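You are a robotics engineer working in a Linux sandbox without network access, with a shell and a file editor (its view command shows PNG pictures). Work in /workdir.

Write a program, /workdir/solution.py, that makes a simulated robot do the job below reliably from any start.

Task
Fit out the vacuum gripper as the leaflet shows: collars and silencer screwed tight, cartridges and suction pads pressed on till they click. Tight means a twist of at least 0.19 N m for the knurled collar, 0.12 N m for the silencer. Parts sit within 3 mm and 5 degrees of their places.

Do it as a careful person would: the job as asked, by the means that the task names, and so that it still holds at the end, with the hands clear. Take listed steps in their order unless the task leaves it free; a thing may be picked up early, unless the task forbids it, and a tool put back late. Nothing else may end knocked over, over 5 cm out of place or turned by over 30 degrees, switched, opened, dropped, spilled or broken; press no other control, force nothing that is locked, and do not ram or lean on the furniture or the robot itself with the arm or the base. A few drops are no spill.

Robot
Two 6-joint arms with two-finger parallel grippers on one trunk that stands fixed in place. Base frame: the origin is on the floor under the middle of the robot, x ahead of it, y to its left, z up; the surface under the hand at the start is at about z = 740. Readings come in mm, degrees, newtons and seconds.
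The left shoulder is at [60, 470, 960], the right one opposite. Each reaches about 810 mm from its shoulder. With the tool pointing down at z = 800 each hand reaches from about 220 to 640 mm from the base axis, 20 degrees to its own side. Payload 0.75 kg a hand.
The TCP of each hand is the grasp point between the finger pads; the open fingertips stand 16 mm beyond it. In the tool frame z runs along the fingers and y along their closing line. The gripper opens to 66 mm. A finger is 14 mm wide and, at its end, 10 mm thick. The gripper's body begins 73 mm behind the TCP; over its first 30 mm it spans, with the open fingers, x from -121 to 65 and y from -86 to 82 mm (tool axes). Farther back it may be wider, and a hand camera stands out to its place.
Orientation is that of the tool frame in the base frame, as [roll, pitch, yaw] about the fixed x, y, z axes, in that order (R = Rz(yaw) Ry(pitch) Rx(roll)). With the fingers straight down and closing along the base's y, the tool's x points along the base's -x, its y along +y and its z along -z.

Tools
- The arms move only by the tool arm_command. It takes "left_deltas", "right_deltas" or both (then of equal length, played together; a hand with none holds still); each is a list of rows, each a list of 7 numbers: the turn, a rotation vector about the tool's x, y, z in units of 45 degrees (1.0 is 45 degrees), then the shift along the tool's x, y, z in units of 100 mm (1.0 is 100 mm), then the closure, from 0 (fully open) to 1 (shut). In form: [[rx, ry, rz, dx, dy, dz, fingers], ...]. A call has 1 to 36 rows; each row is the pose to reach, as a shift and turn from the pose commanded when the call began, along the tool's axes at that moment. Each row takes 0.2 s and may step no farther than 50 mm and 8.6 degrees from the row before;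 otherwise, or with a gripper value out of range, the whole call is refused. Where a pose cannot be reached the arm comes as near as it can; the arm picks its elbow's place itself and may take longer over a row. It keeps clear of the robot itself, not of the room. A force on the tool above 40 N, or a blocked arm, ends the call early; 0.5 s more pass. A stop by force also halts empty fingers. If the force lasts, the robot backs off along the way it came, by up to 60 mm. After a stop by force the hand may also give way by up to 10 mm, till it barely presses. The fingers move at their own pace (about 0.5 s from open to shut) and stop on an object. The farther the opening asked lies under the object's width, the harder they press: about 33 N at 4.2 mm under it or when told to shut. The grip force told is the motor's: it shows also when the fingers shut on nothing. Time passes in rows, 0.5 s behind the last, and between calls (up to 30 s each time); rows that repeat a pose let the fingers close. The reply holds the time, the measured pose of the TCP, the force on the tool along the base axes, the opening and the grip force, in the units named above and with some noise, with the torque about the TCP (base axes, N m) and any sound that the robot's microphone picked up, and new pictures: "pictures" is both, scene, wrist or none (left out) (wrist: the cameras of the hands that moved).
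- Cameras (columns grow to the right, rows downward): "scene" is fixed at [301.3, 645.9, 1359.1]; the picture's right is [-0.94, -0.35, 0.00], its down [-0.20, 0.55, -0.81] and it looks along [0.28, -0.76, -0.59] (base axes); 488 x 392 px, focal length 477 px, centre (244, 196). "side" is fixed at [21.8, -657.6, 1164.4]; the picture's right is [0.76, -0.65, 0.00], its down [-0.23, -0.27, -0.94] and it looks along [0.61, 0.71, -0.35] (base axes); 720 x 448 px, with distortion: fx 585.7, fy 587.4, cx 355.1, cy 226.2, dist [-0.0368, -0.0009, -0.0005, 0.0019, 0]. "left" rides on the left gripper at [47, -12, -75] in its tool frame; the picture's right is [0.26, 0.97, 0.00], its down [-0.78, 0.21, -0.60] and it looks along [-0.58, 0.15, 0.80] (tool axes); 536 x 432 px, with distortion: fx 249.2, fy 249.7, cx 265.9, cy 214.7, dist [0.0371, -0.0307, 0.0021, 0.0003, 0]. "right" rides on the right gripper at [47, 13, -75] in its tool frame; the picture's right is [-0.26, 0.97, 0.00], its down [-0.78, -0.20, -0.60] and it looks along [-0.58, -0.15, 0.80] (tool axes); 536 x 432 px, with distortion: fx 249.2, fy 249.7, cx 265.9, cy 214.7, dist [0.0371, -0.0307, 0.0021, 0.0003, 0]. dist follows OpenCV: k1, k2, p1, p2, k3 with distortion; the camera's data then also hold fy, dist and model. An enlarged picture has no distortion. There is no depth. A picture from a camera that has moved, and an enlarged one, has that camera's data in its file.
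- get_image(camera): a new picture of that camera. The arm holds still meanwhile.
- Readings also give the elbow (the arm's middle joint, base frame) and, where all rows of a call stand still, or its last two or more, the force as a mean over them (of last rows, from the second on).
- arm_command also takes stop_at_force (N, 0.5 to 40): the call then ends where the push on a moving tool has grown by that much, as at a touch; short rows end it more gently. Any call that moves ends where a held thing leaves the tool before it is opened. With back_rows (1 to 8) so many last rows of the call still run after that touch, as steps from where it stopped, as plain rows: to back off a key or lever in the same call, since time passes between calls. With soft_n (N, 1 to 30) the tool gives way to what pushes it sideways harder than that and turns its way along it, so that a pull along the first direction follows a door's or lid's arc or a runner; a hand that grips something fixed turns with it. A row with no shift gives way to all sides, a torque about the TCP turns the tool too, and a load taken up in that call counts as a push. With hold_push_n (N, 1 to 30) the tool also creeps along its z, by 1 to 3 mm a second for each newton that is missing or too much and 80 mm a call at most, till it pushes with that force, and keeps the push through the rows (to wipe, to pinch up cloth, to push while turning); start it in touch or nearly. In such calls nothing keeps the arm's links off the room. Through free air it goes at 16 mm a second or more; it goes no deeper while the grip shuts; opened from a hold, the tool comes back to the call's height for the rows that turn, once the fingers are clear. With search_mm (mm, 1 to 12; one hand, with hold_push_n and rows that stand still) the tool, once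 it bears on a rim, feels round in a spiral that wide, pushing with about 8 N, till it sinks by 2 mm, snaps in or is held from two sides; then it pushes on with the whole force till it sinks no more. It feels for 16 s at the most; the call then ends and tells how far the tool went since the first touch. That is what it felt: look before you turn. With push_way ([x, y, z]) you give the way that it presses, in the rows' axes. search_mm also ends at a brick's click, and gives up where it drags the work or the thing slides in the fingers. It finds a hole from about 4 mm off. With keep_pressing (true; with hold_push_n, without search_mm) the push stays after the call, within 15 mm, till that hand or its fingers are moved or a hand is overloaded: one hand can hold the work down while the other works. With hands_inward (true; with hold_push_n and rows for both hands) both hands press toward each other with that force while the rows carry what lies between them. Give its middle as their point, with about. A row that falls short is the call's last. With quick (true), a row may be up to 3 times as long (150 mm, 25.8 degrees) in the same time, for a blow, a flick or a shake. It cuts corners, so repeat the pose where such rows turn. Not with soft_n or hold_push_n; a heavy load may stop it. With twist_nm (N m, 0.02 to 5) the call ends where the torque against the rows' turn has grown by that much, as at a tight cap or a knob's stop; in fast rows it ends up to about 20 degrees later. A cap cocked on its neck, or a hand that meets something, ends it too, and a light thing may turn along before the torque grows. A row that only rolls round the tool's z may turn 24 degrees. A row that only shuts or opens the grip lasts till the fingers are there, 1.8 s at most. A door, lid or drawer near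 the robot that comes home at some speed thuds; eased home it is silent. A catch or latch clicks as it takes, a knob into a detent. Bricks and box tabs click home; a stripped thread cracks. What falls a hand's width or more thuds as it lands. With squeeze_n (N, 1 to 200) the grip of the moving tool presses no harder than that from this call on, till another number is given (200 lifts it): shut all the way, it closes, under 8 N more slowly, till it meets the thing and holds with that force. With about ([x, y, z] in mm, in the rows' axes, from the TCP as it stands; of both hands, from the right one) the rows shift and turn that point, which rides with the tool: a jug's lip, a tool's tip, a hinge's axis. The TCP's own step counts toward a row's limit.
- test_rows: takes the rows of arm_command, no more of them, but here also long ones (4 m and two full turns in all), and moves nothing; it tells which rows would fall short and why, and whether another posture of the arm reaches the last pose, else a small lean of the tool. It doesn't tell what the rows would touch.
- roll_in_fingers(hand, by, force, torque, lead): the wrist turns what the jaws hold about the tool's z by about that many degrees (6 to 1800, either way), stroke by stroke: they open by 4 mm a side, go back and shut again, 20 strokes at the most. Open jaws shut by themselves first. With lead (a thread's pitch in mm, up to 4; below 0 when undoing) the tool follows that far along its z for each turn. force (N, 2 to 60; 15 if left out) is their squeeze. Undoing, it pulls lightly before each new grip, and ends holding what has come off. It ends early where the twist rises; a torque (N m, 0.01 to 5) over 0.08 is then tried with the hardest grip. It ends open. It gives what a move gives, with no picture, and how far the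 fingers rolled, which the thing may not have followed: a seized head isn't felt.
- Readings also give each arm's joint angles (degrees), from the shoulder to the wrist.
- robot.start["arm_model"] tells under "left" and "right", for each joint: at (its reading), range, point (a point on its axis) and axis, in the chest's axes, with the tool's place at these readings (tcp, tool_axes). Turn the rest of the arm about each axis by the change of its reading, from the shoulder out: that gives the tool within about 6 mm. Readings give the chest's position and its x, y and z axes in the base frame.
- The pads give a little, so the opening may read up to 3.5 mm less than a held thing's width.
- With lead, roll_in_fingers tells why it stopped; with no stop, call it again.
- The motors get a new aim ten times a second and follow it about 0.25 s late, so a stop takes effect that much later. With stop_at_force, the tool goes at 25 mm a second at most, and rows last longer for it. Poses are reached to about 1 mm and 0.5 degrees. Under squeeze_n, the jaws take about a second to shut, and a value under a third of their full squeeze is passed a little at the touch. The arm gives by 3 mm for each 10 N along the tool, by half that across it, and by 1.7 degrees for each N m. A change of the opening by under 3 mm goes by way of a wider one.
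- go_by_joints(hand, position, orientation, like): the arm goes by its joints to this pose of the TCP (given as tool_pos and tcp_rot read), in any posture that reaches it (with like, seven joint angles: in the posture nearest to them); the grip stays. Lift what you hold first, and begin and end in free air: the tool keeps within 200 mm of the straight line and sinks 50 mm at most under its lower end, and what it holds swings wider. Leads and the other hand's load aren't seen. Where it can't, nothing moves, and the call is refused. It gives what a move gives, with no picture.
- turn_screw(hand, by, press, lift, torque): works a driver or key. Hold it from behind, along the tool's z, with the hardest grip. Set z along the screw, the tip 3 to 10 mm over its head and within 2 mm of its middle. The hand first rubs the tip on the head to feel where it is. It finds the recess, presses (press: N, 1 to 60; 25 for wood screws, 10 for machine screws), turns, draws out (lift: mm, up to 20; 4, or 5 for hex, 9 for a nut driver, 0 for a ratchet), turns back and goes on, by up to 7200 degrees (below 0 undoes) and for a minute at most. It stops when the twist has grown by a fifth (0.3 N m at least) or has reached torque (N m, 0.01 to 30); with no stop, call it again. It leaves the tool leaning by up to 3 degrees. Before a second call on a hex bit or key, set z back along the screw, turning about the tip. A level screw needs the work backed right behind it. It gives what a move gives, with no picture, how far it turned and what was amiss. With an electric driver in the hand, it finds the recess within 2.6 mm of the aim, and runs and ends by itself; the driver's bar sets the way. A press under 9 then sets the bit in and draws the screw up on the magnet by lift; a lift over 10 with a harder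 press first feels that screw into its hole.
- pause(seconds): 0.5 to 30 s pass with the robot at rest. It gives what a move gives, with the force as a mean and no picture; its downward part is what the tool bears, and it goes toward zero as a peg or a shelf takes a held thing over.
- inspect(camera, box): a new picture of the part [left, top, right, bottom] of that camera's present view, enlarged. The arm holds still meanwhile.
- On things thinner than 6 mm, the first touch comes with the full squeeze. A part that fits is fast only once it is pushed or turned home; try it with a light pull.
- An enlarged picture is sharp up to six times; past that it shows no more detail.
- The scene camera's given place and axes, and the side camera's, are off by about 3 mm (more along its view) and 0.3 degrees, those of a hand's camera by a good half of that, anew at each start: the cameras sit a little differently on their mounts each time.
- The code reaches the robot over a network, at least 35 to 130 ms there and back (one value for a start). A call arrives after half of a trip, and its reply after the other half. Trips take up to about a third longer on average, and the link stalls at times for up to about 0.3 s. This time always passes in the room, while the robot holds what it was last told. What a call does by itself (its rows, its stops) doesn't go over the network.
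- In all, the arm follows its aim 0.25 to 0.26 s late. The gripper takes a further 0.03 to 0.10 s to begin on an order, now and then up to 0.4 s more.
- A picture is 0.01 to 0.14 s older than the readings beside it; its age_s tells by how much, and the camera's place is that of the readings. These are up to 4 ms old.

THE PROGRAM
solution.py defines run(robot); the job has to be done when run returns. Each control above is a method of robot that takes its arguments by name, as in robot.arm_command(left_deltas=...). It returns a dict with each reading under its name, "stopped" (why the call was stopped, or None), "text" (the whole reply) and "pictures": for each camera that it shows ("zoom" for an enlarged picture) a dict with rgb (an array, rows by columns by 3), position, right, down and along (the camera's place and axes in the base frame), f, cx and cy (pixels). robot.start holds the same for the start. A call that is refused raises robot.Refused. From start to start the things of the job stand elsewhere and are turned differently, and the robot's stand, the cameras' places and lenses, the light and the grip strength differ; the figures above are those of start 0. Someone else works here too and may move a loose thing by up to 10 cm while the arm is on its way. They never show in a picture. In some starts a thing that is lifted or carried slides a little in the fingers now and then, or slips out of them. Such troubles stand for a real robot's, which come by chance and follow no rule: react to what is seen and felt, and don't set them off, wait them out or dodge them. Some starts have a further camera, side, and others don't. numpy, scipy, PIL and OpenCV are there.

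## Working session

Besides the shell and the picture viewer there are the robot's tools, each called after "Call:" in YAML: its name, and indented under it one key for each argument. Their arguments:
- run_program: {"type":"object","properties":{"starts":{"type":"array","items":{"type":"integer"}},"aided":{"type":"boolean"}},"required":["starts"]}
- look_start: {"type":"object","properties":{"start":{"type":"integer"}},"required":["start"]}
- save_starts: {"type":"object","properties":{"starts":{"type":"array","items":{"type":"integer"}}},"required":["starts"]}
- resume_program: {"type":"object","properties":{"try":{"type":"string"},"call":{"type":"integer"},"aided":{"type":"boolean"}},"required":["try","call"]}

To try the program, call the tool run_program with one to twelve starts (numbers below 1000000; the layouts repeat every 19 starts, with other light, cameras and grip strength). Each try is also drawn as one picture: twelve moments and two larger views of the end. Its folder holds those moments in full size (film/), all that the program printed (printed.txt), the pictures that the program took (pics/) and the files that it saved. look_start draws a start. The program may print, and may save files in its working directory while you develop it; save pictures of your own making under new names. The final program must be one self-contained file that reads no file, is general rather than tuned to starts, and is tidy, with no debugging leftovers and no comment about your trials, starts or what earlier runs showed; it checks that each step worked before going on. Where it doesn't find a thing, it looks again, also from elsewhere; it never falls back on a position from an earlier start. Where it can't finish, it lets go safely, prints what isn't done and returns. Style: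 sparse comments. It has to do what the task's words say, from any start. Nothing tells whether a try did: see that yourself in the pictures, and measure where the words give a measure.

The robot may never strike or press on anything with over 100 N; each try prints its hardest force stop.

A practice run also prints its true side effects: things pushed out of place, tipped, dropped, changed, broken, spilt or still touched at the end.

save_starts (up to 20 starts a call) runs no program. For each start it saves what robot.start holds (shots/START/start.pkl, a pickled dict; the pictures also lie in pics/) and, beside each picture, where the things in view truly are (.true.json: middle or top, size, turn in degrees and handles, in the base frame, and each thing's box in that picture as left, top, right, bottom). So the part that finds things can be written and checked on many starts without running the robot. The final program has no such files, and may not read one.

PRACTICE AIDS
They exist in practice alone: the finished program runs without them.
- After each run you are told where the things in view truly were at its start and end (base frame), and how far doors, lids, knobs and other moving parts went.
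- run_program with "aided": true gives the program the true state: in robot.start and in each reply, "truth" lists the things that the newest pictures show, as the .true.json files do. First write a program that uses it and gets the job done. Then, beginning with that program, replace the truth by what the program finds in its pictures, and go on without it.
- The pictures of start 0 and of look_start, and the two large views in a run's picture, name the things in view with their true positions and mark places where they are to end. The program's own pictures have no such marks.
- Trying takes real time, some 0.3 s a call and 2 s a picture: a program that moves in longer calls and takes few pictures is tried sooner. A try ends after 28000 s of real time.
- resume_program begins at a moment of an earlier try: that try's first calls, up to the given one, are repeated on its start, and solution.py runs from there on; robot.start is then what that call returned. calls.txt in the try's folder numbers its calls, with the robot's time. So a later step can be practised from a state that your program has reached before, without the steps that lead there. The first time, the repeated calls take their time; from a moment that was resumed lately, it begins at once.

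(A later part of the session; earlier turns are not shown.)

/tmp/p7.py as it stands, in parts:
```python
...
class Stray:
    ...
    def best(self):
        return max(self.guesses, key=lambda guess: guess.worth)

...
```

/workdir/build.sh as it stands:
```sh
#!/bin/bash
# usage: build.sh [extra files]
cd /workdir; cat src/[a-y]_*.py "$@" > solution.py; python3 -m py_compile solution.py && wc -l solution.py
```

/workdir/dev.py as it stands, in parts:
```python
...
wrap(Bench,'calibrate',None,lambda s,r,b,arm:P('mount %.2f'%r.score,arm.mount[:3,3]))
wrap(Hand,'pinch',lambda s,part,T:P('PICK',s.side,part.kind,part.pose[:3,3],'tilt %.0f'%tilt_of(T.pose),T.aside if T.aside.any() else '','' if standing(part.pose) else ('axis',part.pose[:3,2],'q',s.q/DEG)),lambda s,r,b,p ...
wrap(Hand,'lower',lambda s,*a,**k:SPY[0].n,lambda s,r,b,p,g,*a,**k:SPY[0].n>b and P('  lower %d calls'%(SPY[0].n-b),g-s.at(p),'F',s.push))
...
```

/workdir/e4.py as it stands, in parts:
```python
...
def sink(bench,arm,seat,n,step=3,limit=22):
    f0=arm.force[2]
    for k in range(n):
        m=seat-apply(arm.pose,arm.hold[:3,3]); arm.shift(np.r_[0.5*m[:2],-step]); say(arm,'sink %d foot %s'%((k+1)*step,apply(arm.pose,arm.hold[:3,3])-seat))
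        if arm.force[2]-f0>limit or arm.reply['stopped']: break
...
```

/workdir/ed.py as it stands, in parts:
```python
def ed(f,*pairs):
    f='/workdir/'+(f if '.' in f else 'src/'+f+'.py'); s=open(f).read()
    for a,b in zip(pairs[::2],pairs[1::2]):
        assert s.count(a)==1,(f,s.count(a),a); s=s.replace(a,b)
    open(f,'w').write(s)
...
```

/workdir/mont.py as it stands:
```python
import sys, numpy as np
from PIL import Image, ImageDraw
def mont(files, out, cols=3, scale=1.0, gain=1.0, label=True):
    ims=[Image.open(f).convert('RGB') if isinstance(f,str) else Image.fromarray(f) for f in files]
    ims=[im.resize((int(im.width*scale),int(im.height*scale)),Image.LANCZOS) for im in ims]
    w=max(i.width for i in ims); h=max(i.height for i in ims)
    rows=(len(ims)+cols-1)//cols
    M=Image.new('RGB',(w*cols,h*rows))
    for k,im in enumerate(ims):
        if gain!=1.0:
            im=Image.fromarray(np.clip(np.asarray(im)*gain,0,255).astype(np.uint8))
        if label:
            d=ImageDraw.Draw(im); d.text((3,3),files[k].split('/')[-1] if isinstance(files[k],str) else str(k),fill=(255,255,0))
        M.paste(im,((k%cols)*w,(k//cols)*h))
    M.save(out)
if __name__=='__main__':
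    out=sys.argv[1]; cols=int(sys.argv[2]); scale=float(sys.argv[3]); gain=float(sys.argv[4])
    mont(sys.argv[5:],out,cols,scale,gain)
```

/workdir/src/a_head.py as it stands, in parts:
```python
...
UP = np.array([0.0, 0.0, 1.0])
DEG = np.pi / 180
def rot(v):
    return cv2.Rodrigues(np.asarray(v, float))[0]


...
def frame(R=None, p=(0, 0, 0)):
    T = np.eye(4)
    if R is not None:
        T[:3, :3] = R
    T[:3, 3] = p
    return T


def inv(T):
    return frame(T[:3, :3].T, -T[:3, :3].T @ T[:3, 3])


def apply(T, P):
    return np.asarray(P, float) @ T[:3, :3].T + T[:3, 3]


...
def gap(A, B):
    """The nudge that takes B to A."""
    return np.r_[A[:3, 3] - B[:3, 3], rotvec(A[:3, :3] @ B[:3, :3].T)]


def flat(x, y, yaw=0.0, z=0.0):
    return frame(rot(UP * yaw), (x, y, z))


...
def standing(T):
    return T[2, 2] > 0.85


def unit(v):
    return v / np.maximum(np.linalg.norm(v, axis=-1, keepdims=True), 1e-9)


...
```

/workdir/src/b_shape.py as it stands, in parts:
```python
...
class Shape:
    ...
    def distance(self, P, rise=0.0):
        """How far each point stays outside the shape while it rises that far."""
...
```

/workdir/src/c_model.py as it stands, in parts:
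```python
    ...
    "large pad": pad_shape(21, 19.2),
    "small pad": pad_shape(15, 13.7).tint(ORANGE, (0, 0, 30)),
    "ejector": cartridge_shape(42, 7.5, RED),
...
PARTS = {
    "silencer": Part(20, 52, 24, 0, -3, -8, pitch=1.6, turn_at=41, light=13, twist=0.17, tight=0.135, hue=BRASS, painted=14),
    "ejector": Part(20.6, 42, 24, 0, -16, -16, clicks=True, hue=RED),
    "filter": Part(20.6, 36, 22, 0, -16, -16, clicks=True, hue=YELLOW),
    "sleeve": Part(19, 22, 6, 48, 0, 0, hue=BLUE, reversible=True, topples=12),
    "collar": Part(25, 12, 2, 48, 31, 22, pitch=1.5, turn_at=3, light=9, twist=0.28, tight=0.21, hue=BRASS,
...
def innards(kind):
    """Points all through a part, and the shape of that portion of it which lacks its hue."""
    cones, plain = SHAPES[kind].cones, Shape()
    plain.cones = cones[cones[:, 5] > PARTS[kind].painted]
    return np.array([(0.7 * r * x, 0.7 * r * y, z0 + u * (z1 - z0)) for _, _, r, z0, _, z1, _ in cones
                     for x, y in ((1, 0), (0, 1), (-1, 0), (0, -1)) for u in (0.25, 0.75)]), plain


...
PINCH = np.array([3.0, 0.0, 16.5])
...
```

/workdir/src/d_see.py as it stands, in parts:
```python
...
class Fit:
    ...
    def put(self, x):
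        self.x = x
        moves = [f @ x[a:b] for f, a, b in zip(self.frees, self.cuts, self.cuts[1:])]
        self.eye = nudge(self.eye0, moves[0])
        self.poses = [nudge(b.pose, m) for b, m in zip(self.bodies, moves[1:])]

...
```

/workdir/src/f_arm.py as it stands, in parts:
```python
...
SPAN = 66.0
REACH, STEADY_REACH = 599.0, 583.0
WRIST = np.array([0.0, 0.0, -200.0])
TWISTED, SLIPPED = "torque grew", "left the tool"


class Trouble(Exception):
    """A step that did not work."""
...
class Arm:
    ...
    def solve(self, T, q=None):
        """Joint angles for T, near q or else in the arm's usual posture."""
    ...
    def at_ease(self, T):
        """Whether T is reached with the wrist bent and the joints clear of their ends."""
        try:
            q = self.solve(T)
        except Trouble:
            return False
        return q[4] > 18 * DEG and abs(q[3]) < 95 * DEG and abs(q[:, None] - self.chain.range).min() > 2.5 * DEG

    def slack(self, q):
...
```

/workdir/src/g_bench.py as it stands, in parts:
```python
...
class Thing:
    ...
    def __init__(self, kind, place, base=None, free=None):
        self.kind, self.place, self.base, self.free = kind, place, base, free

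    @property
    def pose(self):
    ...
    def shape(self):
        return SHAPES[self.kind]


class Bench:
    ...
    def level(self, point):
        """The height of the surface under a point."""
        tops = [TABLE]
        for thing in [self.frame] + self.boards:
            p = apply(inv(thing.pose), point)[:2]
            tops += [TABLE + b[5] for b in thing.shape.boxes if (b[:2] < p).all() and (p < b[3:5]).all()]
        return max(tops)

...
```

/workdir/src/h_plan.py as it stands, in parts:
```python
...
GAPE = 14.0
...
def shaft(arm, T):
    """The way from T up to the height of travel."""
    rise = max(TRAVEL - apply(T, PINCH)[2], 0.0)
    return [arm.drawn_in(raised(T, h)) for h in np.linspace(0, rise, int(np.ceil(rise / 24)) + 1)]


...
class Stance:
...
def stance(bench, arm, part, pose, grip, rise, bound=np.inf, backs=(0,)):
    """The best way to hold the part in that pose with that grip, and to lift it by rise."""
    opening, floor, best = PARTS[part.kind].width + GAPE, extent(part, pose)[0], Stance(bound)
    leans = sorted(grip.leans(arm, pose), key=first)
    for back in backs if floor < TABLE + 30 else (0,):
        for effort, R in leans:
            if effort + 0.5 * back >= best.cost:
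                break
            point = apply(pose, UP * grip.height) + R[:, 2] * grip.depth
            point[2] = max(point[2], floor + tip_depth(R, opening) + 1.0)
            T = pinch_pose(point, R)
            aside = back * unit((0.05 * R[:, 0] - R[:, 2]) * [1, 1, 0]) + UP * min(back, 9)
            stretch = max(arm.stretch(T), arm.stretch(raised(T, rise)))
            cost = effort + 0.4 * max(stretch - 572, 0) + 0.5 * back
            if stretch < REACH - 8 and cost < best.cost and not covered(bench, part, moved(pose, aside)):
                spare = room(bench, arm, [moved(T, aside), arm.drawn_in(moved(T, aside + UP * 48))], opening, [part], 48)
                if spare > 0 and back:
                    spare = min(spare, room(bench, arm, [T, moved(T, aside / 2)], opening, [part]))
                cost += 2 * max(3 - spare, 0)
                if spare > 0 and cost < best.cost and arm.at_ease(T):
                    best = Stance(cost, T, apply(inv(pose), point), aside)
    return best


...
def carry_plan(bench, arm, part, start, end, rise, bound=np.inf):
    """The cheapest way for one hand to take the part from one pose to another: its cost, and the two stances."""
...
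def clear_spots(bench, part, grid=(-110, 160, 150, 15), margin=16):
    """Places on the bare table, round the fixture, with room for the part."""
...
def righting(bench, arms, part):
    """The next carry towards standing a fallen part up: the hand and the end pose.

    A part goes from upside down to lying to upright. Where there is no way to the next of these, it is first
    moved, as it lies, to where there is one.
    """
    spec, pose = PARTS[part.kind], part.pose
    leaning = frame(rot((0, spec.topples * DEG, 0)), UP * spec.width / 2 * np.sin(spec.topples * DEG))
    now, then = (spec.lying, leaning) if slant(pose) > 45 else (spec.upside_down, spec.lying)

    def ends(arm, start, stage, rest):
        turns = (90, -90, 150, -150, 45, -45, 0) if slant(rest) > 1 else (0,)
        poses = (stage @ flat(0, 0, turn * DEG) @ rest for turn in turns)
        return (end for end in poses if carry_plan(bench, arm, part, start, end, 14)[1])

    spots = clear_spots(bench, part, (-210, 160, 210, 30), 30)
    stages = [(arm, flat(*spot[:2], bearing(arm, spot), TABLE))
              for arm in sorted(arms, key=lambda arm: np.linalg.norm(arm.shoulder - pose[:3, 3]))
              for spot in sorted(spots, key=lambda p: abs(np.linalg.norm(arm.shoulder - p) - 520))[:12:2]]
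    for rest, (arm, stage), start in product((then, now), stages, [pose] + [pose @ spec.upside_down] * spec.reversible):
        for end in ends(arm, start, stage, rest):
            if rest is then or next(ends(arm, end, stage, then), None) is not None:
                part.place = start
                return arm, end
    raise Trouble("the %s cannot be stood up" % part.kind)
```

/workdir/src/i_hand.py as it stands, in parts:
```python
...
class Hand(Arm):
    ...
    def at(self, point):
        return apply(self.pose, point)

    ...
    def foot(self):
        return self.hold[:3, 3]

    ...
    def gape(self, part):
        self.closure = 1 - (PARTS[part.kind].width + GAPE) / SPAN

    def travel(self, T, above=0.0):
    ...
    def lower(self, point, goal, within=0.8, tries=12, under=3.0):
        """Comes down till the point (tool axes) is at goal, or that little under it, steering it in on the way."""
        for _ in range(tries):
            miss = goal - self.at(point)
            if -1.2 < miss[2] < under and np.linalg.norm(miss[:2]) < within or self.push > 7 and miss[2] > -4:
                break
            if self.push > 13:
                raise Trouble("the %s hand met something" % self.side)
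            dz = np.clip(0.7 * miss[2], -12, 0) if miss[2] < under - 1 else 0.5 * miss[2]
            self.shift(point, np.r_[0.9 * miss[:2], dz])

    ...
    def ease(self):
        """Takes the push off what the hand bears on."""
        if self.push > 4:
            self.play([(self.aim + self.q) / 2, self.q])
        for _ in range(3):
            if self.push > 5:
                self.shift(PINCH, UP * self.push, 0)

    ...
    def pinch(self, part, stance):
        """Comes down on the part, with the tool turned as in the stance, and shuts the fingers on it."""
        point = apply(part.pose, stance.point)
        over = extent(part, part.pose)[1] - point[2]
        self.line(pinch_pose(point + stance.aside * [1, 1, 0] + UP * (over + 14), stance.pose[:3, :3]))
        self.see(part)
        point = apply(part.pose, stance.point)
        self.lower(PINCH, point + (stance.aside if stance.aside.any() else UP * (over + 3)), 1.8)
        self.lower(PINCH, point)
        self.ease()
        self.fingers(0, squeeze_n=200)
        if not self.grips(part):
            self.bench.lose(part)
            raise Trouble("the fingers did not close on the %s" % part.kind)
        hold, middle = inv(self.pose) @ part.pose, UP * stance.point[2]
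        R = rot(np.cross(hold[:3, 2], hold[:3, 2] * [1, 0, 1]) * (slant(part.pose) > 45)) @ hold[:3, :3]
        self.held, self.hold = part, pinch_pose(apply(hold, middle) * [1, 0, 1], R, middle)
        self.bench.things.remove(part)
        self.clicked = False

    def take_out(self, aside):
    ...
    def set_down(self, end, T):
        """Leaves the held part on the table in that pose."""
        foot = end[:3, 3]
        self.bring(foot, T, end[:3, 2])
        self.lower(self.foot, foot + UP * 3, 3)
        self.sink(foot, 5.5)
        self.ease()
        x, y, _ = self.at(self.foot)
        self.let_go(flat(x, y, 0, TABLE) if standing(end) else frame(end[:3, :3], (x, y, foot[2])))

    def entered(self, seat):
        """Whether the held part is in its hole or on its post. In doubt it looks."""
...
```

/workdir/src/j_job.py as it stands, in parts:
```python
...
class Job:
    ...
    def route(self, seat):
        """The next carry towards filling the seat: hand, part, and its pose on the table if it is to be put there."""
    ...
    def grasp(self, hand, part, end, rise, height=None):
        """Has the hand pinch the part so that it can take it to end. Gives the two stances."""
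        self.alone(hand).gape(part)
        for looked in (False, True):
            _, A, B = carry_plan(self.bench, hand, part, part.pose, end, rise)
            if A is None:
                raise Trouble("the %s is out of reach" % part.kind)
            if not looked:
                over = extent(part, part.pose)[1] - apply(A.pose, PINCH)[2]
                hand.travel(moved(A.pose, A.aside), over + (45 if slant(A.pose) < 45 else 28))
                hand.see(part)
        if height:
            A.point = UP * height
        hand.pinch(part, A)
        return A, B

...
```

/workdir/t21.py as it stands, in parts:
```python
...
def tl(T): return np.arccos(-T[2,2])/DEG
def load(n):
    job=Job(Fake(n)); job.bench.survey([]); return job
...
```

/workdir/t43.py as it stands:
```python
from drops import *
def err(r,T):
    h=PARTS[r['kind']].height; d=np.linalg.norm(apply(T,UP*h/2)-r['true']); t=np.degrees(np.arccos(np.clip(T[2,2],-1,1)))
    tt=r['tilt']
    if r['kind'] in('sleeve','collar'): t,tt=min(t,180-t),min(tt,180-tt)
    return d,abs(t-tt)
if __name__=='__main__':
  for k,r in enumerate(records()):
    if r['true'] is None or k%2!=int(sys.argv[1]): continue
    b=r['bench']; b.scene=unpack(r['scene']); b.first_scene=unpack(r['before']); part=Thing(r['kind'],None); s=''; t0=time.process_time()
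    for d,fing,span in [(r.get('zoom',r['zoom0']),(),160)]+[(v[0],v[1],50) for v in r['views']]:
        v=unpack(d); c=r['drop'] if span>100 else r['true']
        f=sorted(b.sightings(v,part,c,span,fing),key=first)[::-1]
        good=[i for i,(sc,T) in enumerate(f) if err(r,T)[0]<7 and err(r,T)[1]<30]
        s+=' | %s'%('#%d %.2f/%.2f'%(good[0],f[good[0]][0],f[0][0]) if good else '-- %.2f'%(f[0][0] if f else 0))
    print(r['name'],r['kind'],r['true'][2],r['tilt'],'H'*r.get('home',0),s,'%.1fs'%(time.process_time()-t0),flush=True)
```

```bash
cd /workdir && cat sl.py | head -30; python3 - <<'E'
import pickle,numpy as np
np.set_printoptions(precision=1,suppress=True,linewidth=200)
am,LOG,_,EX=pickle.load(open('runs/022_start0/log.pkl','rb'))
for n,name,k,r in LOG:
    if 60<=n<=68 or 77<=n<=81:
        print(n,name,len(k.get('right_deltas',[])),r['right_tool_pos'],r['right_tcp_rot'],r['right_wrist_force'],r['right_ft_torque'],r['right_opening'],r['right_joint angles'])
E
```

```text
import pickle,sys,numpy as np
np.set_printoptions(precision=1,suppress=True,linewidth=220)
run,a,b,kind=sys.argv[1],int(sys.argv[2]),int(sys.argv[3]),sys.argv[4]
m,L,_,_=pickle.load(open(f'runs/{run}/log.pkl','rb'))
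for n,name,k,r in L:
    if a<=n<=b and name=='arm_command':
        h='left' if 'left_deltas' in k else 'right'; rows=np.array(k[h+'_deltas']); p=np.array(r[h+'_tool_pos'])
        T=[t for t in r.get('truth') or [] if 'centre' in t and kind in t['name']]
        t=min(T,key=lambda t:np.linalg.norm(t['centre']-p)) if T else None
        print(n,h[0],len(rows),(rows[-1,:6]*[45,45,45,100,100,100]).round(),'c%.2f'%rows[-1,6],*['%s=%s'%(a[:5],b) for a,b in k.items() if 'deltas' not in a and a!='push_way'],p.round(),'F',np.array(r[h+'_wrist_force']).round(),'o',r[h+'_opening'],'g%.0f'%r[h+'_finger_force'],t and (np.array(t['centre']).astype(int).tolist(),int(t['yaw']),t['tilt']),r.get('heard') or '',(r.get('stopped') or '')[-25:])
60 arm_command 3 [573.5, -269.4, 814.1] [168.5, -31.1, 24.6] [-4.1, -2.0, 2.4] [-0.06, 0.1, -0.06] 34.0 [25.7, 34.7, 0.0, 94.9, -32.7, 22.9, -148.4]
61 arm_command 1 [573.6, -269.4, 813.6] [168.4, -31.1, 24.7] [-2.5, -1.3, 1.9] [-0.08, 0.09, -0.07] 34.0 [25.7, 34.7, 0.0, 94.9, -32.8, 22.9, -148.4]
62 arm_command 2 [575.5, -269.6, 805.6] [168.8, -30.9, 24.5] [-2.1, -1.1, 2.3] [-0.11, 0.1, -0.05] 34.0 [25.4, 35.7, 0.0, 94.9, -33.1, 21.7, -148.1]
63 arm_command 2 [575.7, -269.0, 803.2] [168.8, -30.9, 24.6] [-1.8, 0.0, 2.5] [-0.08, 0.12, -0.11] 34.0 [25.4, 36.0, 0.0, 94.9, -33.3, 21.5, -147.9]
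64 arm_command 2 [574.2, -271.0, 795.6] [169.2, -30.8, 24.4] [-10.0, -2.8, 10.7] [-0.32, 0.01, -0.29] 34.3 [25.2, 36.9, 0.0, 94.6, -33.0, 20.8, -148.1]
65 arm_command 2 [577.2, -269.3, 796.5] [169.3, -31.2, 24.5] [-14.6, -5.0, 17.6] [-0.51, -0.22, -0.38] 34.5 [25.2, 37.0, 0.0, 94.6, -33.5, 20.4, -147.6]
66 arm_command 0 [577.3, -269.2, 796.6] [169.3, -31.1, 24.5] [-14.5, -4.0, 17.5] [-0.53, -0.18, -0.29] 34.3 [25.2, 37.0, 0.0, 94.6, -33.5, 20.4, -147.7]
67 arm_command 2 [577.4, -269.2, 797.1] [169.3, -31.1, 24.4] [0.0, 1.1, 3.4] [-0.2, 0.04, -0.19] 34.0 [25.2, 36.9, 0.0, 94.6, -33.2, 20.6, -147.8]
68 arm_command 1 [577.3, -269.2, 797.2] [169.3, -31.1, 24.4] [1.0, 0.8, 3.3] [-0.21, 0.06, -0.16] 34.0 [25.3, 36.9, 0.0, 94.6, -33.3, 20.6, -147.8]
77 arm_command 2 [575.3, -269.7, 805.4] [168.5, -30.9, 24.8] [-4.4, -1.6, 2.2] [-0.07, 0.08, -0.1] 34.0 [25.4, 35.8, 0.0, 94.9, -33.2, 21.7, -148.4]
78 arm_command 2 [576.1, -269.9, 804.3] [168.5, -31.1, 24.8] [-3.0, -1.8, 3.5] [-0.05, 0.11, -0.07] 34.0 [25.4, 36.0, 0.0, 94.9, -33.8, 21.5, -147.6]
79 arm_command 2 [575.5, -268.7, 796.2] [169.2, -31.0, 25.1] [-10.6, -2.8, 11.9] [-0.4, 0.01, -0.28] 34.4 [25.2, 36.9, 0.0, 94.7, -33.1, 20.5, -148.5]
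80 arm_command 2 [577.4, -268.2, 797.1] [169.3, -31.1, 25.2] [-18.4, -5.4, 20.8] [-0.63, -0.2, -0.37] 34.7 [25.1, 37.0, 0.0, 94.5, -31.9, 20.2, -149.9]
81 arm_command 0 [577.5, -268.1, 797.3] [169.4, -31.1, 25.2] [-17.4, -5.7, 19.6] [-0.58, -0.2, -0.36] 34.5 [25.1, 37.0, 0.0, 94.5, -31.8, 20.2, -149.9]
```

```bash
cd /workdir && cat t50.py; cat ed.py; cat t21.py; cat lib.py | head -40; python3 -c "
import pickle,numpy as np
am,LOG,_,EX=pickle.load(open('runs/022_start4/log.pkl','rb'))
print(am['right'])"
```

```text
from drops import *
from t21 import Fake,tl
pools=dict(pickle.load(open('v/pool0.pkl','rb'))+pickle.load(open('v/pool1.pkl','rb')))
from t43 import err
fk=Fake(0)
for k,r in enumerate(records()):
    if r['true'] is None or k%2!=int(sys.argv[1]) or r['tilt']<45: continue
    b=r['bench']; b.scene=unpack(r['scene']); part=Thing(r['kind'],None); V=wviews(r)
    c=[T for T,_ in pools[r['name']] if err(r,T)[0]<7 and err(r,T)[1]<30]
    if not c: continue
    T=max(c,key=lambda T:b.match(V[0],part,T,np.eye(6)[:,:3])[0])
    hands=[Hand(fk,s,b) for s in ('left','right')]; b.put(part,T); t0=time.process_time(); s=''
    for _ in range(3):
        try: got=righting(b,hands,part)
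        except Trouble: s+=' NONE'; break
        h,end=got; c,A,B=carry_plan(b,h,part,part.pose,end,14)
        d=lambda S:'t%.0f%s r%.0f q%s%s'%(tl(S.pose),'c' if S.pose[2,0]<0 else 'l',np.degrees(np.arcsin(abs(S.pose[2,1]))),(h.solve(S.pose)[3:]/DEG).round().astype(int).tolist(),'*' if S.aside.any() else '')
        s+=' | %s h%.0f %s > %s %s'%(h.side[0],A.point[2],d(A),d(B),end[:2,3].round().astype(int).tolist()); part.place=end
        if standing(end): break
    print(r['name'],r['kind'][:7],r['true'].round().astype(int).tolist(),r['tilt'],'ax%.0f'%((np.degrees(np.arctan2(T[1,2],T[0,2])-bearing(min(hands,key=lambda h:np.linalg.norm(h.shoulder-T[:3,3])),T[:3,3]))+180)%360-180),'%.0fs'%(time.process_time()-t0),s,flush=True)
def ed(f,*pairs):
    f='/workdir/'+(f if '.' in f else 'src/'+f+'.py'); s=open(f).read()
    for a,b in zip(pairs[::2],pairs[1::2]):
        assert s.count(a)==1,(f,s.count(a),a); s=s.replace(a,b)
    open(f,'w').write(s)
def cut(f,a,b,new):
    f='/workdir/'+(f if '.' in f else 'src/'+f+'.py'); s=open(f).read(); i=s.index(a); j=s.index(b,i+1) if b else len(s)
    open(f,'w').write(s[:i]+new+s[j:])
from lib import *
am=pickle.load(open('runs/011_start7/log.pkl','rb'))[0]
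class Fake:
    Refused=KeyError
    def __init__(s,n): s.start=pickle.load(open('shots/%d/start.pkl'%n,'rb')); s.start['arm_model']=am
    def get_image(s,camera): return s.start
def tl(T): return np.arccos(-T[2,2])/DEG
def load(n):
    job=Job(Fake(n)); job.bench.survey([]); return job
if __name__=='__main__':
  for n in map(int,sys.argv[1:]):
    job=load(n); b=job.bench; out=[]; t0=time.process_time()
    for seat in job.seats:
        spec=PARTS[seat.kind]; s=seat.kind[:3]+' '
        try:
            while not seat.part:
                hand,part,spot=job.route(seat)
                end,rise=seat.goal(spot)
                c,A,B=carry_plan(b,hand,part,part.pose,end,rise); s+='%s%.0f%s'%(hand.side[0],tl(A.pose),'*%.0f'%np.linalg.norm(A.aside[:2]) if A.aside.any() else '')
                if spot is None: part.base=b.frame; part.place=flat(*seat.at,0,TOP+spec.rest); seat.part=part
                else: part.base=None; part.place=spot; s+='()'
            if spec.pitch:
                pt=apply(seat.part.pose,UP*spec.turn_at); (c,T,half,op),h=min(((screw_plan(b,h,seat.part,pt),h) for h in job.hands),key=lambda p:p[0][0]); s+=' S%s%.0f%s%s'%(h.side[0],tl(T),'' if half==140 else '/%d'%half,'n'*int(op<spec.width+15))
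        except Exception as e: s+=' FAIL '+str(e)
        out.append(s)
    print(n,'%.0fs'%(time.process_time()-t0),' | '.join(out),flush=True)
import glob,pickle,json,time,sys,os
from mont import mont
for f in sorted(glob.glob('/workdir/'+os.environ.get('SRC','src')+'/[a-x]_*.py')): exec(compile(open(f).read(),f,'exec'))
np.set_printoptions(precision=2, suppress=True, linewidth=200)
def yaw_of(T): return np.arctan2(T[1,0],T[0,0])/DEG
def overlay(view,eye,solids,k=1,gamma=.7):
    f=Fit(view,eye,np.zeros((6,0)),[Body(T,[(s,np.eye(4))]) for s,T in solids]); f.sample()
    im=cv2.resize((255*(view.rgb/255.)**gamma).astype(np.uint8),None,fx=k,fy=k,interpolation=cv2.INTER_CUBIC)
    for u in f.flow()[0]: cv2.circle(im,tuple(np.round(((u+.5)*k-.5)*16).astype(int)),10,(255,0,255),-1,cv2.LINE_AA,4)
    return im
{'at': [40.82, 7.95, 0.0, 84.62, 0.17, 88.29, 40.42], 'range': [[-175.0, 175.0], [-104.0, 70.0], [0.0, 0.0], [2.0, 178.0], [-175.0, 175.0], [-105.0, 126.0], [-175.0, 175.0]], 'point': [[60.0, -470.0, -48.1], [60.0, -470.0, 0.0], [60.0, -470.0, 0.0], [136.0, -404.3, 288.9], [287.2, -273.7, 279.9], [362.8, -208.4, 275.5], [361.4, -209.2, 170.7]], 'axis': [[0.0, 0.0, 1.0], [-0.6537, 0.7568, 0.0], [0.0, 0.0, 0.0], [-0.6537, 0.7568, 0.0], [0.756, 0.653, -0.0448], [-0.6536, 0.7569, 0.003], [-0.0133, -0.0075, -0.9999]], 'slides': [False, False, False, False, False, False, False], 'tcp': [360.2, -209.9, 75.7], 'tool_axes': [[-0.9999, -0.006, 0.0126], [-0.0061, 1.0, -0.0075], [-0.0125, -0.0075, -0.9999]]}
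```

```bash
cd /workdir && cat > t53.py <<'E'
from t21 import *
def case(n,kind,p,ax):
    job=load(n); b=job.bench; part=[t for t in b.things if t.kind==kind][0]; b.things.remove(part)
    ax=unit(np.array(ax,float)); R=rot(unit(np.cross(UP,ax)+[1e-6,0,0])*np.arccos(ax[2])); b.put(part,frame(R,p)); t0=time.process_time()
    for _ in range(3):
        try: h,end=righting(b,job.hands,part)
        except Trouble: print(' NONE'); break
        c,A,B=carry_plan(b,h,part,part.pose,end,14)
        for S in A,B:
            q=h.solve(S.pose); print(' ',h.side,'tilt %.0f'%tl(S.pose),(q/DEG).round(),'wrist',apply(S.pose,WRIST).round(),S.aside,end='')
            for T in shaft(h,S.pose):
                try: q=h.solve(T,q); 
                except Trouble: print(' X',end='')
                try: h.solve(T)
                except Trouble: print(' x',end='')
            print(' top',(q/DEG).round())
        part.place=end
        if standing(end): break
    print(kind,'%.0fs'%(time.process_time()-t0))
case(4,'ejector',(456,-281,796),(0,0,-1))
case(4,'small pad',(409.5,-370.9,769),(-1,-.2,0))
case(4,'silencer',(454.9,-292.3,764),(-.8,-.6,0))
case(4,'filter',(494.2,-362.9,776.3),(-1,-.2,0))
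case(0,'filter',(625.6,-336,776.3),(-.9,.5,0))
case(0,'silencer',(627.4,-258,776),(-.9,-.4,0))
case(8,'ejector',(563.7,-144.4,776.3),(-.8,-.6,0))
E
python3 t53.py
```

```text
  right tilt 42 [ 22.  65.  45.   7. 112.  10.] wrist [ 597. -251.  930.] [0. 0. 0.] X x X x top [ 22.  56.  41.   8. 125.  12.]
  right tilt 48 [ 76.  52.  81. -47.  73. 134.] wrist [182.   6. 894.] [0. 0. 0.] top [ 76.  32.  78. -45.  90. 117.]
  right tilt 12 [ 58.  34. 103.  -0.  31. -89.] wrist [ 286. -113.  958.] [0. 0. 0.] top [ 58.  15.  92.  -0.  61. -90.]
  right tilt 12 [ 61.  44.  83. -11.  61.  40.] wrist [295. -38. 958.] [0. 0. 0.] top [ 61.  29.  71. -10.  88.  35.]
  right tilt 36 [ 69.  32. 120. -91.  23. -54.] wrist [ 187. -143.  920.] [0. 0. 0.] top [  69.    5.  113.  -38.   39. -113.]
  right tilt 54 [ 76.  54.  75. -47.  84. 134.] wrist [181.  28. 903.] [0. 0. 0.] top [ 76.  37.  72. -48.  98. 120.]
ejector 25s
  right tilt 12 [ 17.  17. 131.  -5.  21.  10.] wrist [ 351. -380.  976.] [0. 0. 0.] top [ 17.  -6. 119.  -2.  55.   7.]
  right tilt 12 [ 67.  41.  87. -15.  54. 104.] wrist [246. -29. 963.] [0. 0. 0.] top [ 67.  26.  75. -12.  80.  97.]
  right tilt 48 [ 81.  53.  77. -46.  76. 132.] wrist [135.  30. 899.] [0. 0. 0.] top [ 81.  35.  73. -45.  92. 116.]
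  right tilt 42 [ 75.  61.  54. -30.  95. -42.] wrist [206.  74. 925.] [0. 0. 0.] top [ 75.  48.  46. -32. 114. -53.]
small pad 16s
 NONE
silencer 144s
  right tilt 45 [ -4.  27. 127.  91.  38.  93.] wrist [ 379. -493.  930.] [0. 0. 0.] top [ -4.   3. 122.  58.  46. 136.]
  right tilt 60 [ 78.  58.  71. -51.  89. 136.] wrist [171.  36. 878.] [0. 0. 0.] top [ 78.  40.  71. -52. 100. 122.]
filter 5s
  right tilt 30 [  25.   45.   80.  -38.   47. -102.] wrist [ 512. -255.  957.] [0. 0. 0.] top [  25.   32.   71.  -30.   66. -117.]
  right tilt 60 [ 66.  59.  69. -51.  90. 135.] wrist [274.   9. 878.] [0. 0. 0.] top [ 66.  41.  69. -52. 101. 121.]
filter 2s
  right tilt 13 [ 25.  54.  56. -13.  64.   5.] wrist [ 568. -236.  983.] [0. 0. 0.] top [ 25.  47.  38. -12.  89.  -0.]
  right tilt 13 [ 48.  35. 101. -12.  33. 102.] wrist [ 346. -149.  957.] [0. 0. 0.] top [48. 16. 90. -7. 62. 96.]
  right tilt 36 [ 63.  49.  81. -38.  67. -53.] wrist [285. -29. 919.] [0. 0. 0.] top [ 63.  31.  74. -34.  88. -67.]
  right tilt 54 [  27.   36.  113.   87.   48. -140.] wrist [ 401. -300.  913.] [0. 0. 0.] top [  27.   15.  110.   68.   54. -110.]
silencer 18s
  right tilt 26 [ 36.  43.  82. -19.  32.  11.] wrist [ 458. -177.  969.] [0. 0. 0.] top [ 36.  30.  72. -12.  55.   2.]
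  right tilt 24 [ 55.  43.  87. -28.  57. 117.] wrist [329. -77. 945.] [0. 0. 0.] top [ 55.  26.  77. -24.  82. 105.]
  right tilt 36 [ 62.  48.  83. -38.  66. -52.] wrist [288. -36. 920.] [0. 0. 0.] top [ 62.  30.  76. -34.  87. -67.]
  right tilt 54 [ 64.  54.  73. -47.  85. 134.] wrist [281.  -5. 903.] [0. 0. 0.] top [ 64.  38.  71. -48.  98. 120.]
ejector 17s
```

```bash
cd /workdir && python3 - <<'E'
from ed import *
ed('f_arm','''        """Whether T is reached with the wrist bent and the joints clear of their ends."""
        try:
            q = self.solve(T)
        except Trouble:
            return False
        return q[4] > 18 * DEG and abs(q[3]) < 95 * DEG and abs(q[:, None] - self.chain.range).min() > 2.5 * DEG
''','''        """Whether T is reached with the wrist bent, clear of the trunk, and the joints clear of their ends."""
        try:
            q = self.solve(T)
        except Trouble:
            return False
        free = abs(q[:, None] - self.chain.range).min()
        return apply(T, WRIST)[0] > TRUNK and q[4] > 18 * DEG and abs(q[3]) < 95 * DEG and free > 2.5 * DEG
''','''WRIST = np.array([0.0, 0.0, -200.0])
''','''WRIST = np.array([0.0, 0.0, -200.0])
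TRUNK = 195.0
''')
ed('h_plan','''                cost += 2 * max(3 - spare, 0)
                if spare > 0 and cost < best.cost and arm.at_ease(T):
''','''                cost += 2 * max(3 - spare, 0) + 4 * part.fumbles * max(8 - spare, 0)
                if spare > 0 and cost < best.cost and arm.at_ease(T) and arm.at_ease(shaft(arm, T)[-1]):
''','''    spots = clear_spots(bench, part, (-210, 160, 210, 30), 30)
''','''    spots = [p for p in clear_spots(bench, part, (-210, 220, 270, 30), 30) if p[0] > TRUNK + 140]
''')
ed('g_bench','''        self.kind, self.place, self.base, self.free = kind, place, base, free
''','''        self.kind, self.place, self.base, self.free = kind, place, base, free
        self.fumbles = 0
''')
ed('j_job','''            if not looked:
''','''            if not looked or np.linalg.norm(gap(A.pose, hand.pose)[3:]) > 45 * DEG:
''')
ed('i_hand','''        point = apply(part.pose, stance.point)
        self.lower(PINCH, point + (stance.aside if stance.aside.any() else UP * (over + 3)), 1.8)
        self.lower(PINCH, point)
        self.ease()
''','''        point = apply(part.pose, stance.point)
        part.fumbles += 1
        self.lower(PINCH, point + (stance.aside if stance.aside.any() else UP * (over + 3)), 1.8)
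        self.lower(PINCH, point)
        self.ease()
''','''        self.bench.things.remove(part)
        self.clicked = False
''','''        self.bench.things.remove(part)
        self.clicked, part.fumbles = False, 0
''','''        self.sink(foot, 5.5)
        self.ease()
        x, y, _ = self.at(self.foot)
''','''        self.sink(foot, 5.5)
        self.ease()
        x, y, z = self.at(self.foot)
        if z > foot[2] + 7:
            raise Trouble("the %s does not come down on the table" % self.held.kind)
''')
E
cat > t54.py <<'E'
from t21 import *
rng=np.random.default_rng(int(sys.argv[1]))
for n in map(int,sys.argv[2:]):
  job=load(n); b=job.bench
  for kind in ('collar','sleeve','small pad','ejector'):
    part=[t for t in b.things if t.kind==kind][0]; old=(part.place,part.base); b.things.remove(part); spec=PARTS[kind]
    board=old[1]
    for _ in range(200):
        p=apply(board.pose,(rng.uniform(-130,130),rng.uniform(-90,90),0)); p[2]=b.level(p); T=flat(p[0],p[1],rng.uniform(0,6.3),p[2])@spec.lying
        P=apply(T,innards(kind)[0])
        if all(t.shape.distance(apply(inv(t.pose),P)).min()>2 for t in b.things): break
    b.put(part,T); t0=time.process_time(); s=''
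    for _ in range(3):
        try: h,end=righting(b,job.hands,part)
        except Trouble: s+=' NONE'; break
        c,A,B=carry_plan(b,h,part,part.pose,end,14); s+=' | %s %.0f>%.0f %s'%(h.side[0],tl(A.pose),tl(B.pose),end[:2,3].round().astype(int).tolist())
        part.place=end
        if standing(end): break
    print(n,kind,T[:3,3].round(),'%.0fs'%(time.process_time()-t0),s,flush=True)
    part.place,part.base=old; part.free=None
E
(timeout 560 python3 t54.py 1 1 4 7 > o1.txt 2>&1 &) ; timeout 560 python3 t54.py 2 12 15 16 > o2.txt 2>&1; sleep 5; cat o1.txt o2.txt
```

```text
1 collar [551. 226. 752.] 2s  | l 30>32 [533, 285]
1 sleeve [502. 221. 764.] 2s  | l 42>36 [533, 285]
1 small pad [ 523. -218.  769.] 20s  | r 42>24 [558, -238] | r 36>54 [565, -255]
1 ejector [ 432. -151.  764.] 126s  NONE
4 collar [312.  63. 767.] 9s  | l 36>26 [552, 193]
4 sleeve [249. 152. 764.] 4s  | l 42>42 [522, 193]
4 small pad [ 353. -228.  769.] 11s  | r 30>60 [614, -347]
4 ejector [ 551. -271.  776.] 22s  | r 0>0 [578, -297] | r 48>42 [523, -197]
12 collar [381. 277. 767.] 12s  | l 30>32 [528, 392]
12 sleeve [363. 349. 764.] 4s  | l 33>54 [528, 392]
12 small pad [ 535. -148.  769.] 88s  NONE
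12 ejector [ 468. -187.  764.] 237s  NONE
```

```bash
cd /workdir && sed -i "s/for kind in ('collar','sleeve','small pad','ejector'):/for kind in ('collar','sleeve','small pad'):/" t54.py && (timeout 300 python3 t54.py 3 7 16 > o1.txt 2>&1 &) ; timeout 300 python3 t54.py 4 15 2 > o2.txt 2>&1; sleep 20; cat o1.txt o2.txt
```

```text
7 collar [308. 161. 767.] 16s  | l 32>32 [479, 241]
7 sleeve [394. 105. 764.] 4s  | l 36>42 [479, 241]
7 small pad [ 484. -239.  781.] 161s  NONE
15 collar [267.  79. 767.] 48s  | l 33>39 [537, 145]
```

```bash
cd /workdir && sed -n '/^#41 /,/^#72 /p' runs/022_start8/out.txt | cut -c1-200 | head -30; sed -n '/^#258 /,/^#268 /p' runs/022_start8/out.txt | cut -c1-200;  sed -n '/^#412 /,/^#422 /p' runs/022_start8/out.txt | cut -c1-200; python3 sl.py 022_start8 262 268 small
```

```text
#41 t91 boards moved [array([-1.7, -0.9,  0.2]), array([-0.5,  0.1, -0.2])]
#41 t91 SEARCH silencer [ 568.  -206.7  795.1]
#42 t91   weigh 1s zoom [('0.32', 0, [567, -197, 784], 1, 'B'), ('0.29', 0, [508, 15, 822], 1, 'B'), ('0.28', 0, [508, 15, 827], 1, 'B')]
#44 t99  look 0.75 n469 [ 1.   0.3 -0.2] [0.1 0.3 0. ] filter 0.75 frame 0.73 pad board 0.79
#44 t99   weigh 1s wrist [('0.33', 0, [574, -229, 792], -1, ''), ('0.32', 0, [516, -234, 780], 1, ''), ('0.29', 0, [508, 15, 822], 1, 'B')]
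#45 t99   weigh 1s zoom [('0.33', 0, [574, -229, 792], -1, ''), ('0.29', 0, [508, 15, 822], 1, 'B'), ('0.29', 0, [531, -213, 780], 1, '')]
#46 t99   weigh 2s zoom [('0.33', 0, [574, -229, 792], -1, ''), ('0.30', 0, [531, -213, 780], 1, ''), ('0.29', 0, [508, 15, 822], 1, 'B')]
#47 t99   weigh 2s zoom [('0.33', 0, [574, -229, 792], -1, ''), ('0.30', 0, [531, -213, 780], 1, ''), ('0.30', 0, [437, -305, 764], 0, '')]
#48 t99   weigh 1s zoom [('0.33', 0, [574, -229, 792], -1, ''), ('0.31', 0, [531, -213, 780], 1, ''), ('0.30', 0, [437, -305, 764], 0, '')]
#49 t99   weigh 2s zoom [('0.35', 0, [532, -28, 774], 1, ''), ('0.33', 0, [574, -229, 792], -1, ''), ('0.31', 0, [531, -213, 780], 1, '')]
#50 t99   weigh 2s zoom [('0.37', 0, [532, -28, 774], 1, ''), ('0.33', 0, [574, -229, 792], -1, ''), ('0.31', 0, [531, -213, 780], 1, '')]
#53 t123  look 0.66 n851 [ 0.9 -1.1 -0.1] [-0.3  0.1  0. ] frame 0.67 sleeve board 0.65 pad board 0.57
#53 t123   weigh 1s wrist [('0.37', 0, [532, -28, 774], 1, ''), ('0.33', 0, [574, -229, 792], -1, ''), ('0.31', 0, [531, -213, 780], 1, '')]
#55 t129  look 0.70 n1778 [-1.6  1.6 -0.5] [ 0.3 -0.1 -0.2] collar 0.81 frame 0.73 sleeve board 0.82 pad board 0.51
#55 t129   weigh 2s wrist [('0.37', 0, [532, -28, 774], 1, ''), ('0.30', 0, [437, -305, 764], 0, ''), ('0.30', 0, [407, -219, 780], 1, '')]
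#58 t144  look 0.70 n334 [ 1.8 -1.  -1.3] [ 0.2  0.4 -0.2] filter 0.55 frame 0.69 pad board 0.80
#58 t144   weigh 1s wrist [('0.37', 0, [532, -28, 774], 1, ''), ('0.30', 0, [437, -305, 764], 0, ''), ('0.30', 0, [407, -219, 780], 1, '')]
#60 t149  look 0.72 n425 [-0.4 -1.  -0.1] [ 0.3  0.  -0. ] large pad 0.83 pad board 0.79
#60 t149   weigh 1s wrist [('0.37', 0, [532, -28, 774], 1, ''), ('0.30', 0, [437, -305, 764], 0, ''), ('0.30', 0, [407, -219, 780], 1, '')]
#62 t154  look 0.71 n1059 [-3.   0.9  1.8] [-0.2 -0.1  0.2] ejector 0.80 frame 0.69 sleeve board 0.83 pad board 0.53
#62 t154   weigh 2s wrist [('0.37', 0, [532, -28, 774], 1, ''), ('0.30', 0, [437, -305, 764], 0, ''), ('0.30', 0, [407, -219, 780], 1, '')]
#64 t159  look 0.73 n165 [ 0.3 -0.7 -1. ] [-0.2  0.  -0.1] filter 0.75 pad board 0.68
#64 t159   weigh 2s wrist [('0.37', 0, [532, -28, 774], 1, ''), ('0.30', 0, [437, -305, 764], 0, ''), ('0.30', 0, [407, -219, 780], 1, '')]
#66 t164  look 0.76 n877 [0.  0.5 0.6] [-0.1 -0.3  0.1] small pad 0.80 frame 0.73 sleeve board 0.84 pad board 0.80
#66 t164   weigh 2s wrist [('0.37', 0, [532, -28, 774], 1, ''), ('0.31', 0, [444, -329, 764], 0, ''), ('0.30', 0, [437, -305, 764], 0, '')]
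#68 t169  look 0.70 n586 [ 0.2 -0.5 -0.3] [-0.  -0.  -0.1] ejector 0.69 frame 0.62 pad board 0.78
#68 t169   weigh 2s wrist [('0.37', 0, [532, -28, 774], 1, ''), ('0.31', 0, [444, -329, 764], 0, ''), ('0.30', 0, [437, -305, 764], 0, '')]
#68 t169   NOT found [ 568.  -206.7  795.1] [-0.3 -0.2  0.9] None [([533.0, -224.0, 771.0], 109)]
#72 t176  look 0.75 n444 [ 0.4 -0.5 -1.1] [0.1 0.2 0.1] filter 0.70 frame 0.76 pad board 0.77
#258 t481  look 0.68 n1345 [ 0.3  1.2 -0.6] [ 0.  -0.1 -0. ] large pad 0.69 frame 0.67 sleeve board 0.73 pad board 0.71 sleeve 0.75
#258 t481   weigh 1s wrist [('0.73', 2, [479, -251, 769], 0, ''), ('0.73', 2, [478, -252, 769], 0, ''), ('0.71', 2, [479, -252, 769], 0, '')]
#258 t481   found [ 496.9 -248.7  769. ] [-1.  -0.1  0. ] None [([481.0, -245.0, 768.0], 87), ([411.0, -228.0, 772.0], 0)]
#258 t481 route 3.7s right [402.4 -87.2 755. ]
#260 t491  look 0.67 n560 [-0.6 -0.1  0.4] [-0.  -0.1 -0.1] small pad 0.60 frame 0.70 pad board 0.61
#260 t491 PICK right small pad [ 496.3 -250.2  769. ] tilt 24  ('axis', array([-1. , -0.1,  0. ]), 'q', array([17.5, 30.4, 92.5, 29.8, 56. , -6.1]))
#262 t494  look 0.63 n384 [ 0.   0.2 -0.2] [-0.1 -0.  -0. ] small pad 0.55 frame 0.60 pad board 0.60
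#263 t495   lower 1 calls [ 0.7  1.4 -0.3] F 2.1
#266 t498   lower 3 calls [-9.2 14.1 -2.1] F 11.9
#268 t501 TROUBLE the fingers did not close on the small pad ['fetch', 'grasp', 'pinch']
#412 t740 ===== large pad
#414 t746  look 0.59 n336 [-1.9 -0.9  0.1] [ 0.  -0.3  0. ] large pad 0.06 frame 0.65 pad board 0.77 ejector 0.71 small pad 0.76
#414 t746 TROUBLE the large pad is not where it was ['see']
#420 t752   lift 4 calls [-1.5 -1.4 24. ] o 56.1
#422 t758 ===== collar
262 r 1 [0. 0. 0. 0. 0. 0.] c0.33 pictu=wrist [ 484. -251.  812.] F [ 0. -1.  2.] o 43.9 g0 ([481, -245, 768], 101, 87)  
263 r 2 [ 0. -0. -0. -0. -1.  7.] c0.33 [ 485. -252.  803.] F [-3. -1.  2.] o 43.9 g0 ([481, -245, 768], 101, 87)  
264 r 2 [ 1.  0.  0.  0. -5. 13.] c0.33 [ 488. -255.  793.] F [-5. -3.  9.] o 43.9 g0 ([481, -245, 768], 101, 87)  
265 r 2 [ 0.  0. -0.  2.  0.  9.] c0.33 [ 494. -258.  791.] F [-2. -7. 13.] o 43.6 g0 ([481, -245, 768], 101, 87)  
266 r 2 [ 0.  2. -1.  7.  4.  9.] c0.33 [ 495. -265.  783.] F [ -1. -11.  12.] o 43.1 g0 ([481, -245, 768], 101, 87)  
267 r 2 [ -0.  -4.   2. -19. -19. -23.] c0.33 [ 496. -265.  783.] F [ 2.  0. -0.] o 43.8 g0 ([481, -243, 768], 101, 87)  
268 r 1 [0. 0. 0. 0. 0. 0.] c1.00 squee=200 [ 497. -262.  784.] F [ 0. -0. -0.] o 11.0 g33 ([479, -256, 767], 106, 69)  
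```

```bash
cd /workdir && python3 - <<'E'
from ed import *
ed('i_hand','''        self.closure = 1 - (PARTS[part.kind].width + GAPE) / SPAN
''','''        self.closure = 1 - (PARTS[part.kind].width + GAPE * (1 if standing(part.pose) else 0.65)) / SPAN
''','''            if self.push > 13:
''','''            if self.push > (7 if np.linalg.norm(miss[:2]) > 5 else 13):
''')
E
(timeout 400 python3 t21.py 0 1 2 3 4 5 6 7 8 9 > o1.txt 2>&1 &) ; timeout 400 python3 t21.py 10 11 12 13 14 15 16 17 18 > o2.txt 2>&1; sleep 10; cat o1.txt o2.txt | sed 's/ | /|/g'; ./build.sh dev.py
```

```text
0 64s sil r27 Sl17|eje r12()l12|fil r18|sle l15|sle l12|sle l18()r21|sle l30|col l15 Sl12|col l0 Sl0|col l0()r21 Sr18|col l30 Sr0|lar r0()l18|lar r0()l6|sma r21|sma r3
1 28s sil r15 Sl1|eje r21|fil r12|sle l0|sle l0|sle l33|sle l18|col l0 Sl0|col l0 Sl0|col l33 Sr0|col l18 Sr0|lar r0()l0|lar r24|sma r3|sma r9
2 68s sil r30 Sl17|eje r33()l12|fil r24|sle l15|sle l0|sle l15()r24|sle l30|col l15 Sl12|col l0 Sl0|col l0()r24 Sr19|col l30 Sr0|lar r0()l18|lar r9()l0|sma r24|sma r6
3 63s sil r30 Sl15|eje r30()l12|fil r21|sle l15|sle l0|sle l0()r24|sle l27|col l15 Sl11|col l0 Sl0|col l0()r24 Sr20|col l27 Sr0|lar r0()l15|lar r39|sma r24|sma r9
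4 31s sil r0 Sr0|eje r0|fil r0|sle l12|sle l0|sle l0()r0|sle l0()r0|col l12 Sl8|col l0 Sl0|col r15 Sr0|col r24 Sr0|lar r18|lar r3|sma r0|sma r0
10 70s sil r27 Sl17|eje r9()l12|fil r18|sle l18|sle l9|sle l24()r21|sle l30|col l18 Sl12|col l0 Sl0|col l0()r21 Sr17|col l30 Sr0|lar r0()l18|lar r0()l6|sma r21|sma r3
11 77s sil r27 Sl18|eje r21()l12|fil r18|sle l18|sle l3|sle l24*14()r24|sle l30|col l18 Sl13|col l0 Sl0|col l0()r24 Sr19|col l30 Sr0|lar r0()l18|lar r6()l3|sma r24|sma r3
12 13s sil r30 Sl0|eje r21()l0|fil r24|sle l0|sle l0|sle l9|sle l12|col l0 Sl0|col l0 Sl0|col l9 Sl5|col l0 Sl0|lar l33|lar l39|sma r24|sma r9
13 61s sil r27 Sl18|eje r24()l12|fil r21|sle l18|sle l0|sle l0()r21|sle l30|col l18 Sl13|col l0 Sl0|col l15()r24 Sr18|col l30 Sr0|lar r0()l18|lar r6()l0|sma r24|sma r3
14 70s sil r27 Sl17|eje r24()l12|fil r18|sle l15|sle l0|sle l0()r21|sle l30|col l15 Sl11|col l0 Sl0|col l0()r21 Sr18|col l30 Sr0|lar r0()l15|lar r6()l0|sma r21|sma r3
1957 solution.py
```

```bash
cd /workdir && ps aux --sort=-%cpu | head -5; nproc; python3 - <<'E'
import cProfile,pstats,sys
sys.argv=['x']
from t21 import *
t=time.time(); job=load(0); print('survey',time.time()-t)
pr=cProfile.Profile(); pr.enable()
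for k in (0,1,5): 
    t=time.time(); job.route(job.seats[k]); print(time.time()-t)
pr.disable(); pstats.Stats(pr).sort_stats('cumtime').print_stats(14)
E
```

```text
USER       PID %CPU %MEM    VSZ   RSS TTY      STAT START   TIME COMMAND
agent     1661 50.0  0.1   7112  4224 ?        R    16:54   0:00 ps aux --sort=-%cpu
root         1  0.6  0.3  65372 13080 ?        S<Ll 16:20   0:13 /process_api --firecracker-init --addr 0.0.0.0:2024 --max-ws-buffer-size 32768 --block-local-connections --log-vsock-port 5002 --control-vsock-port 5001 --listen-vsock-port 2024 --tcp-readiness-only --auth-required
root       413  0.4  0.0      0     0 ?        I    16:20   0:08 [kdamond.0]
2
survey 17.23372507095337
0.35313963890075684
5.166061162948608
10.809532642364502
         3365439 function calls (3346570 primitive calls) in 16.328 seconds

   Ordered by: cumulative time
   List reduced from 187 to 14 due to restriction <14>

   ncalls  tottime  percall  cumtime  percall filename:lineno(function)
        3    0.001    0.000   16.329    5.443 /workdir/src/j_job.py:65(route)
       60    0.011    0.000   16.279    0.271 /workdir/src/h_plan.py:119(carry_plan)
      763    0.376    0.000   16.059    0.021 /workdir/src/h_plan.py:86(stance)
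     1568    1.809    0.001    7.670    0.005 /workdir/src/h_plan.py:35(room)
      858    0.015    0.000    5.307    0.006 /workdir/src/f_arm.py:155(at_ease)
      858    0.233    0.000    5.269    0.006 /workdir/src/f_arm.py:139(solve)
   119778    2.588    0.000    2.588    0.000 {method 'reduce' of 'numpy.ufunc' objects}
     4896    0.060    0.000    2.329    0.000 /workdir/src/f_arm.py:98(true)
     5754    0.794    0.000    2.232    0.000 /workdir/src/f_arm.py:52(forward)
    75700    2.128    0.000    2.176    0.000 /workdir/src/a_head.py:35(apply)
     4449    0.824    0.000    1.907    0.000 /workdir/src/b_shape.py:72(distance)
    25091    0.043    0.000    1.539    0.000 {method 'all' of 'numpy.ndarray' objects}
     5754    0.450    0.000    1.445    0.000 /workdir/src/a_head.py:19(rotvec)
```

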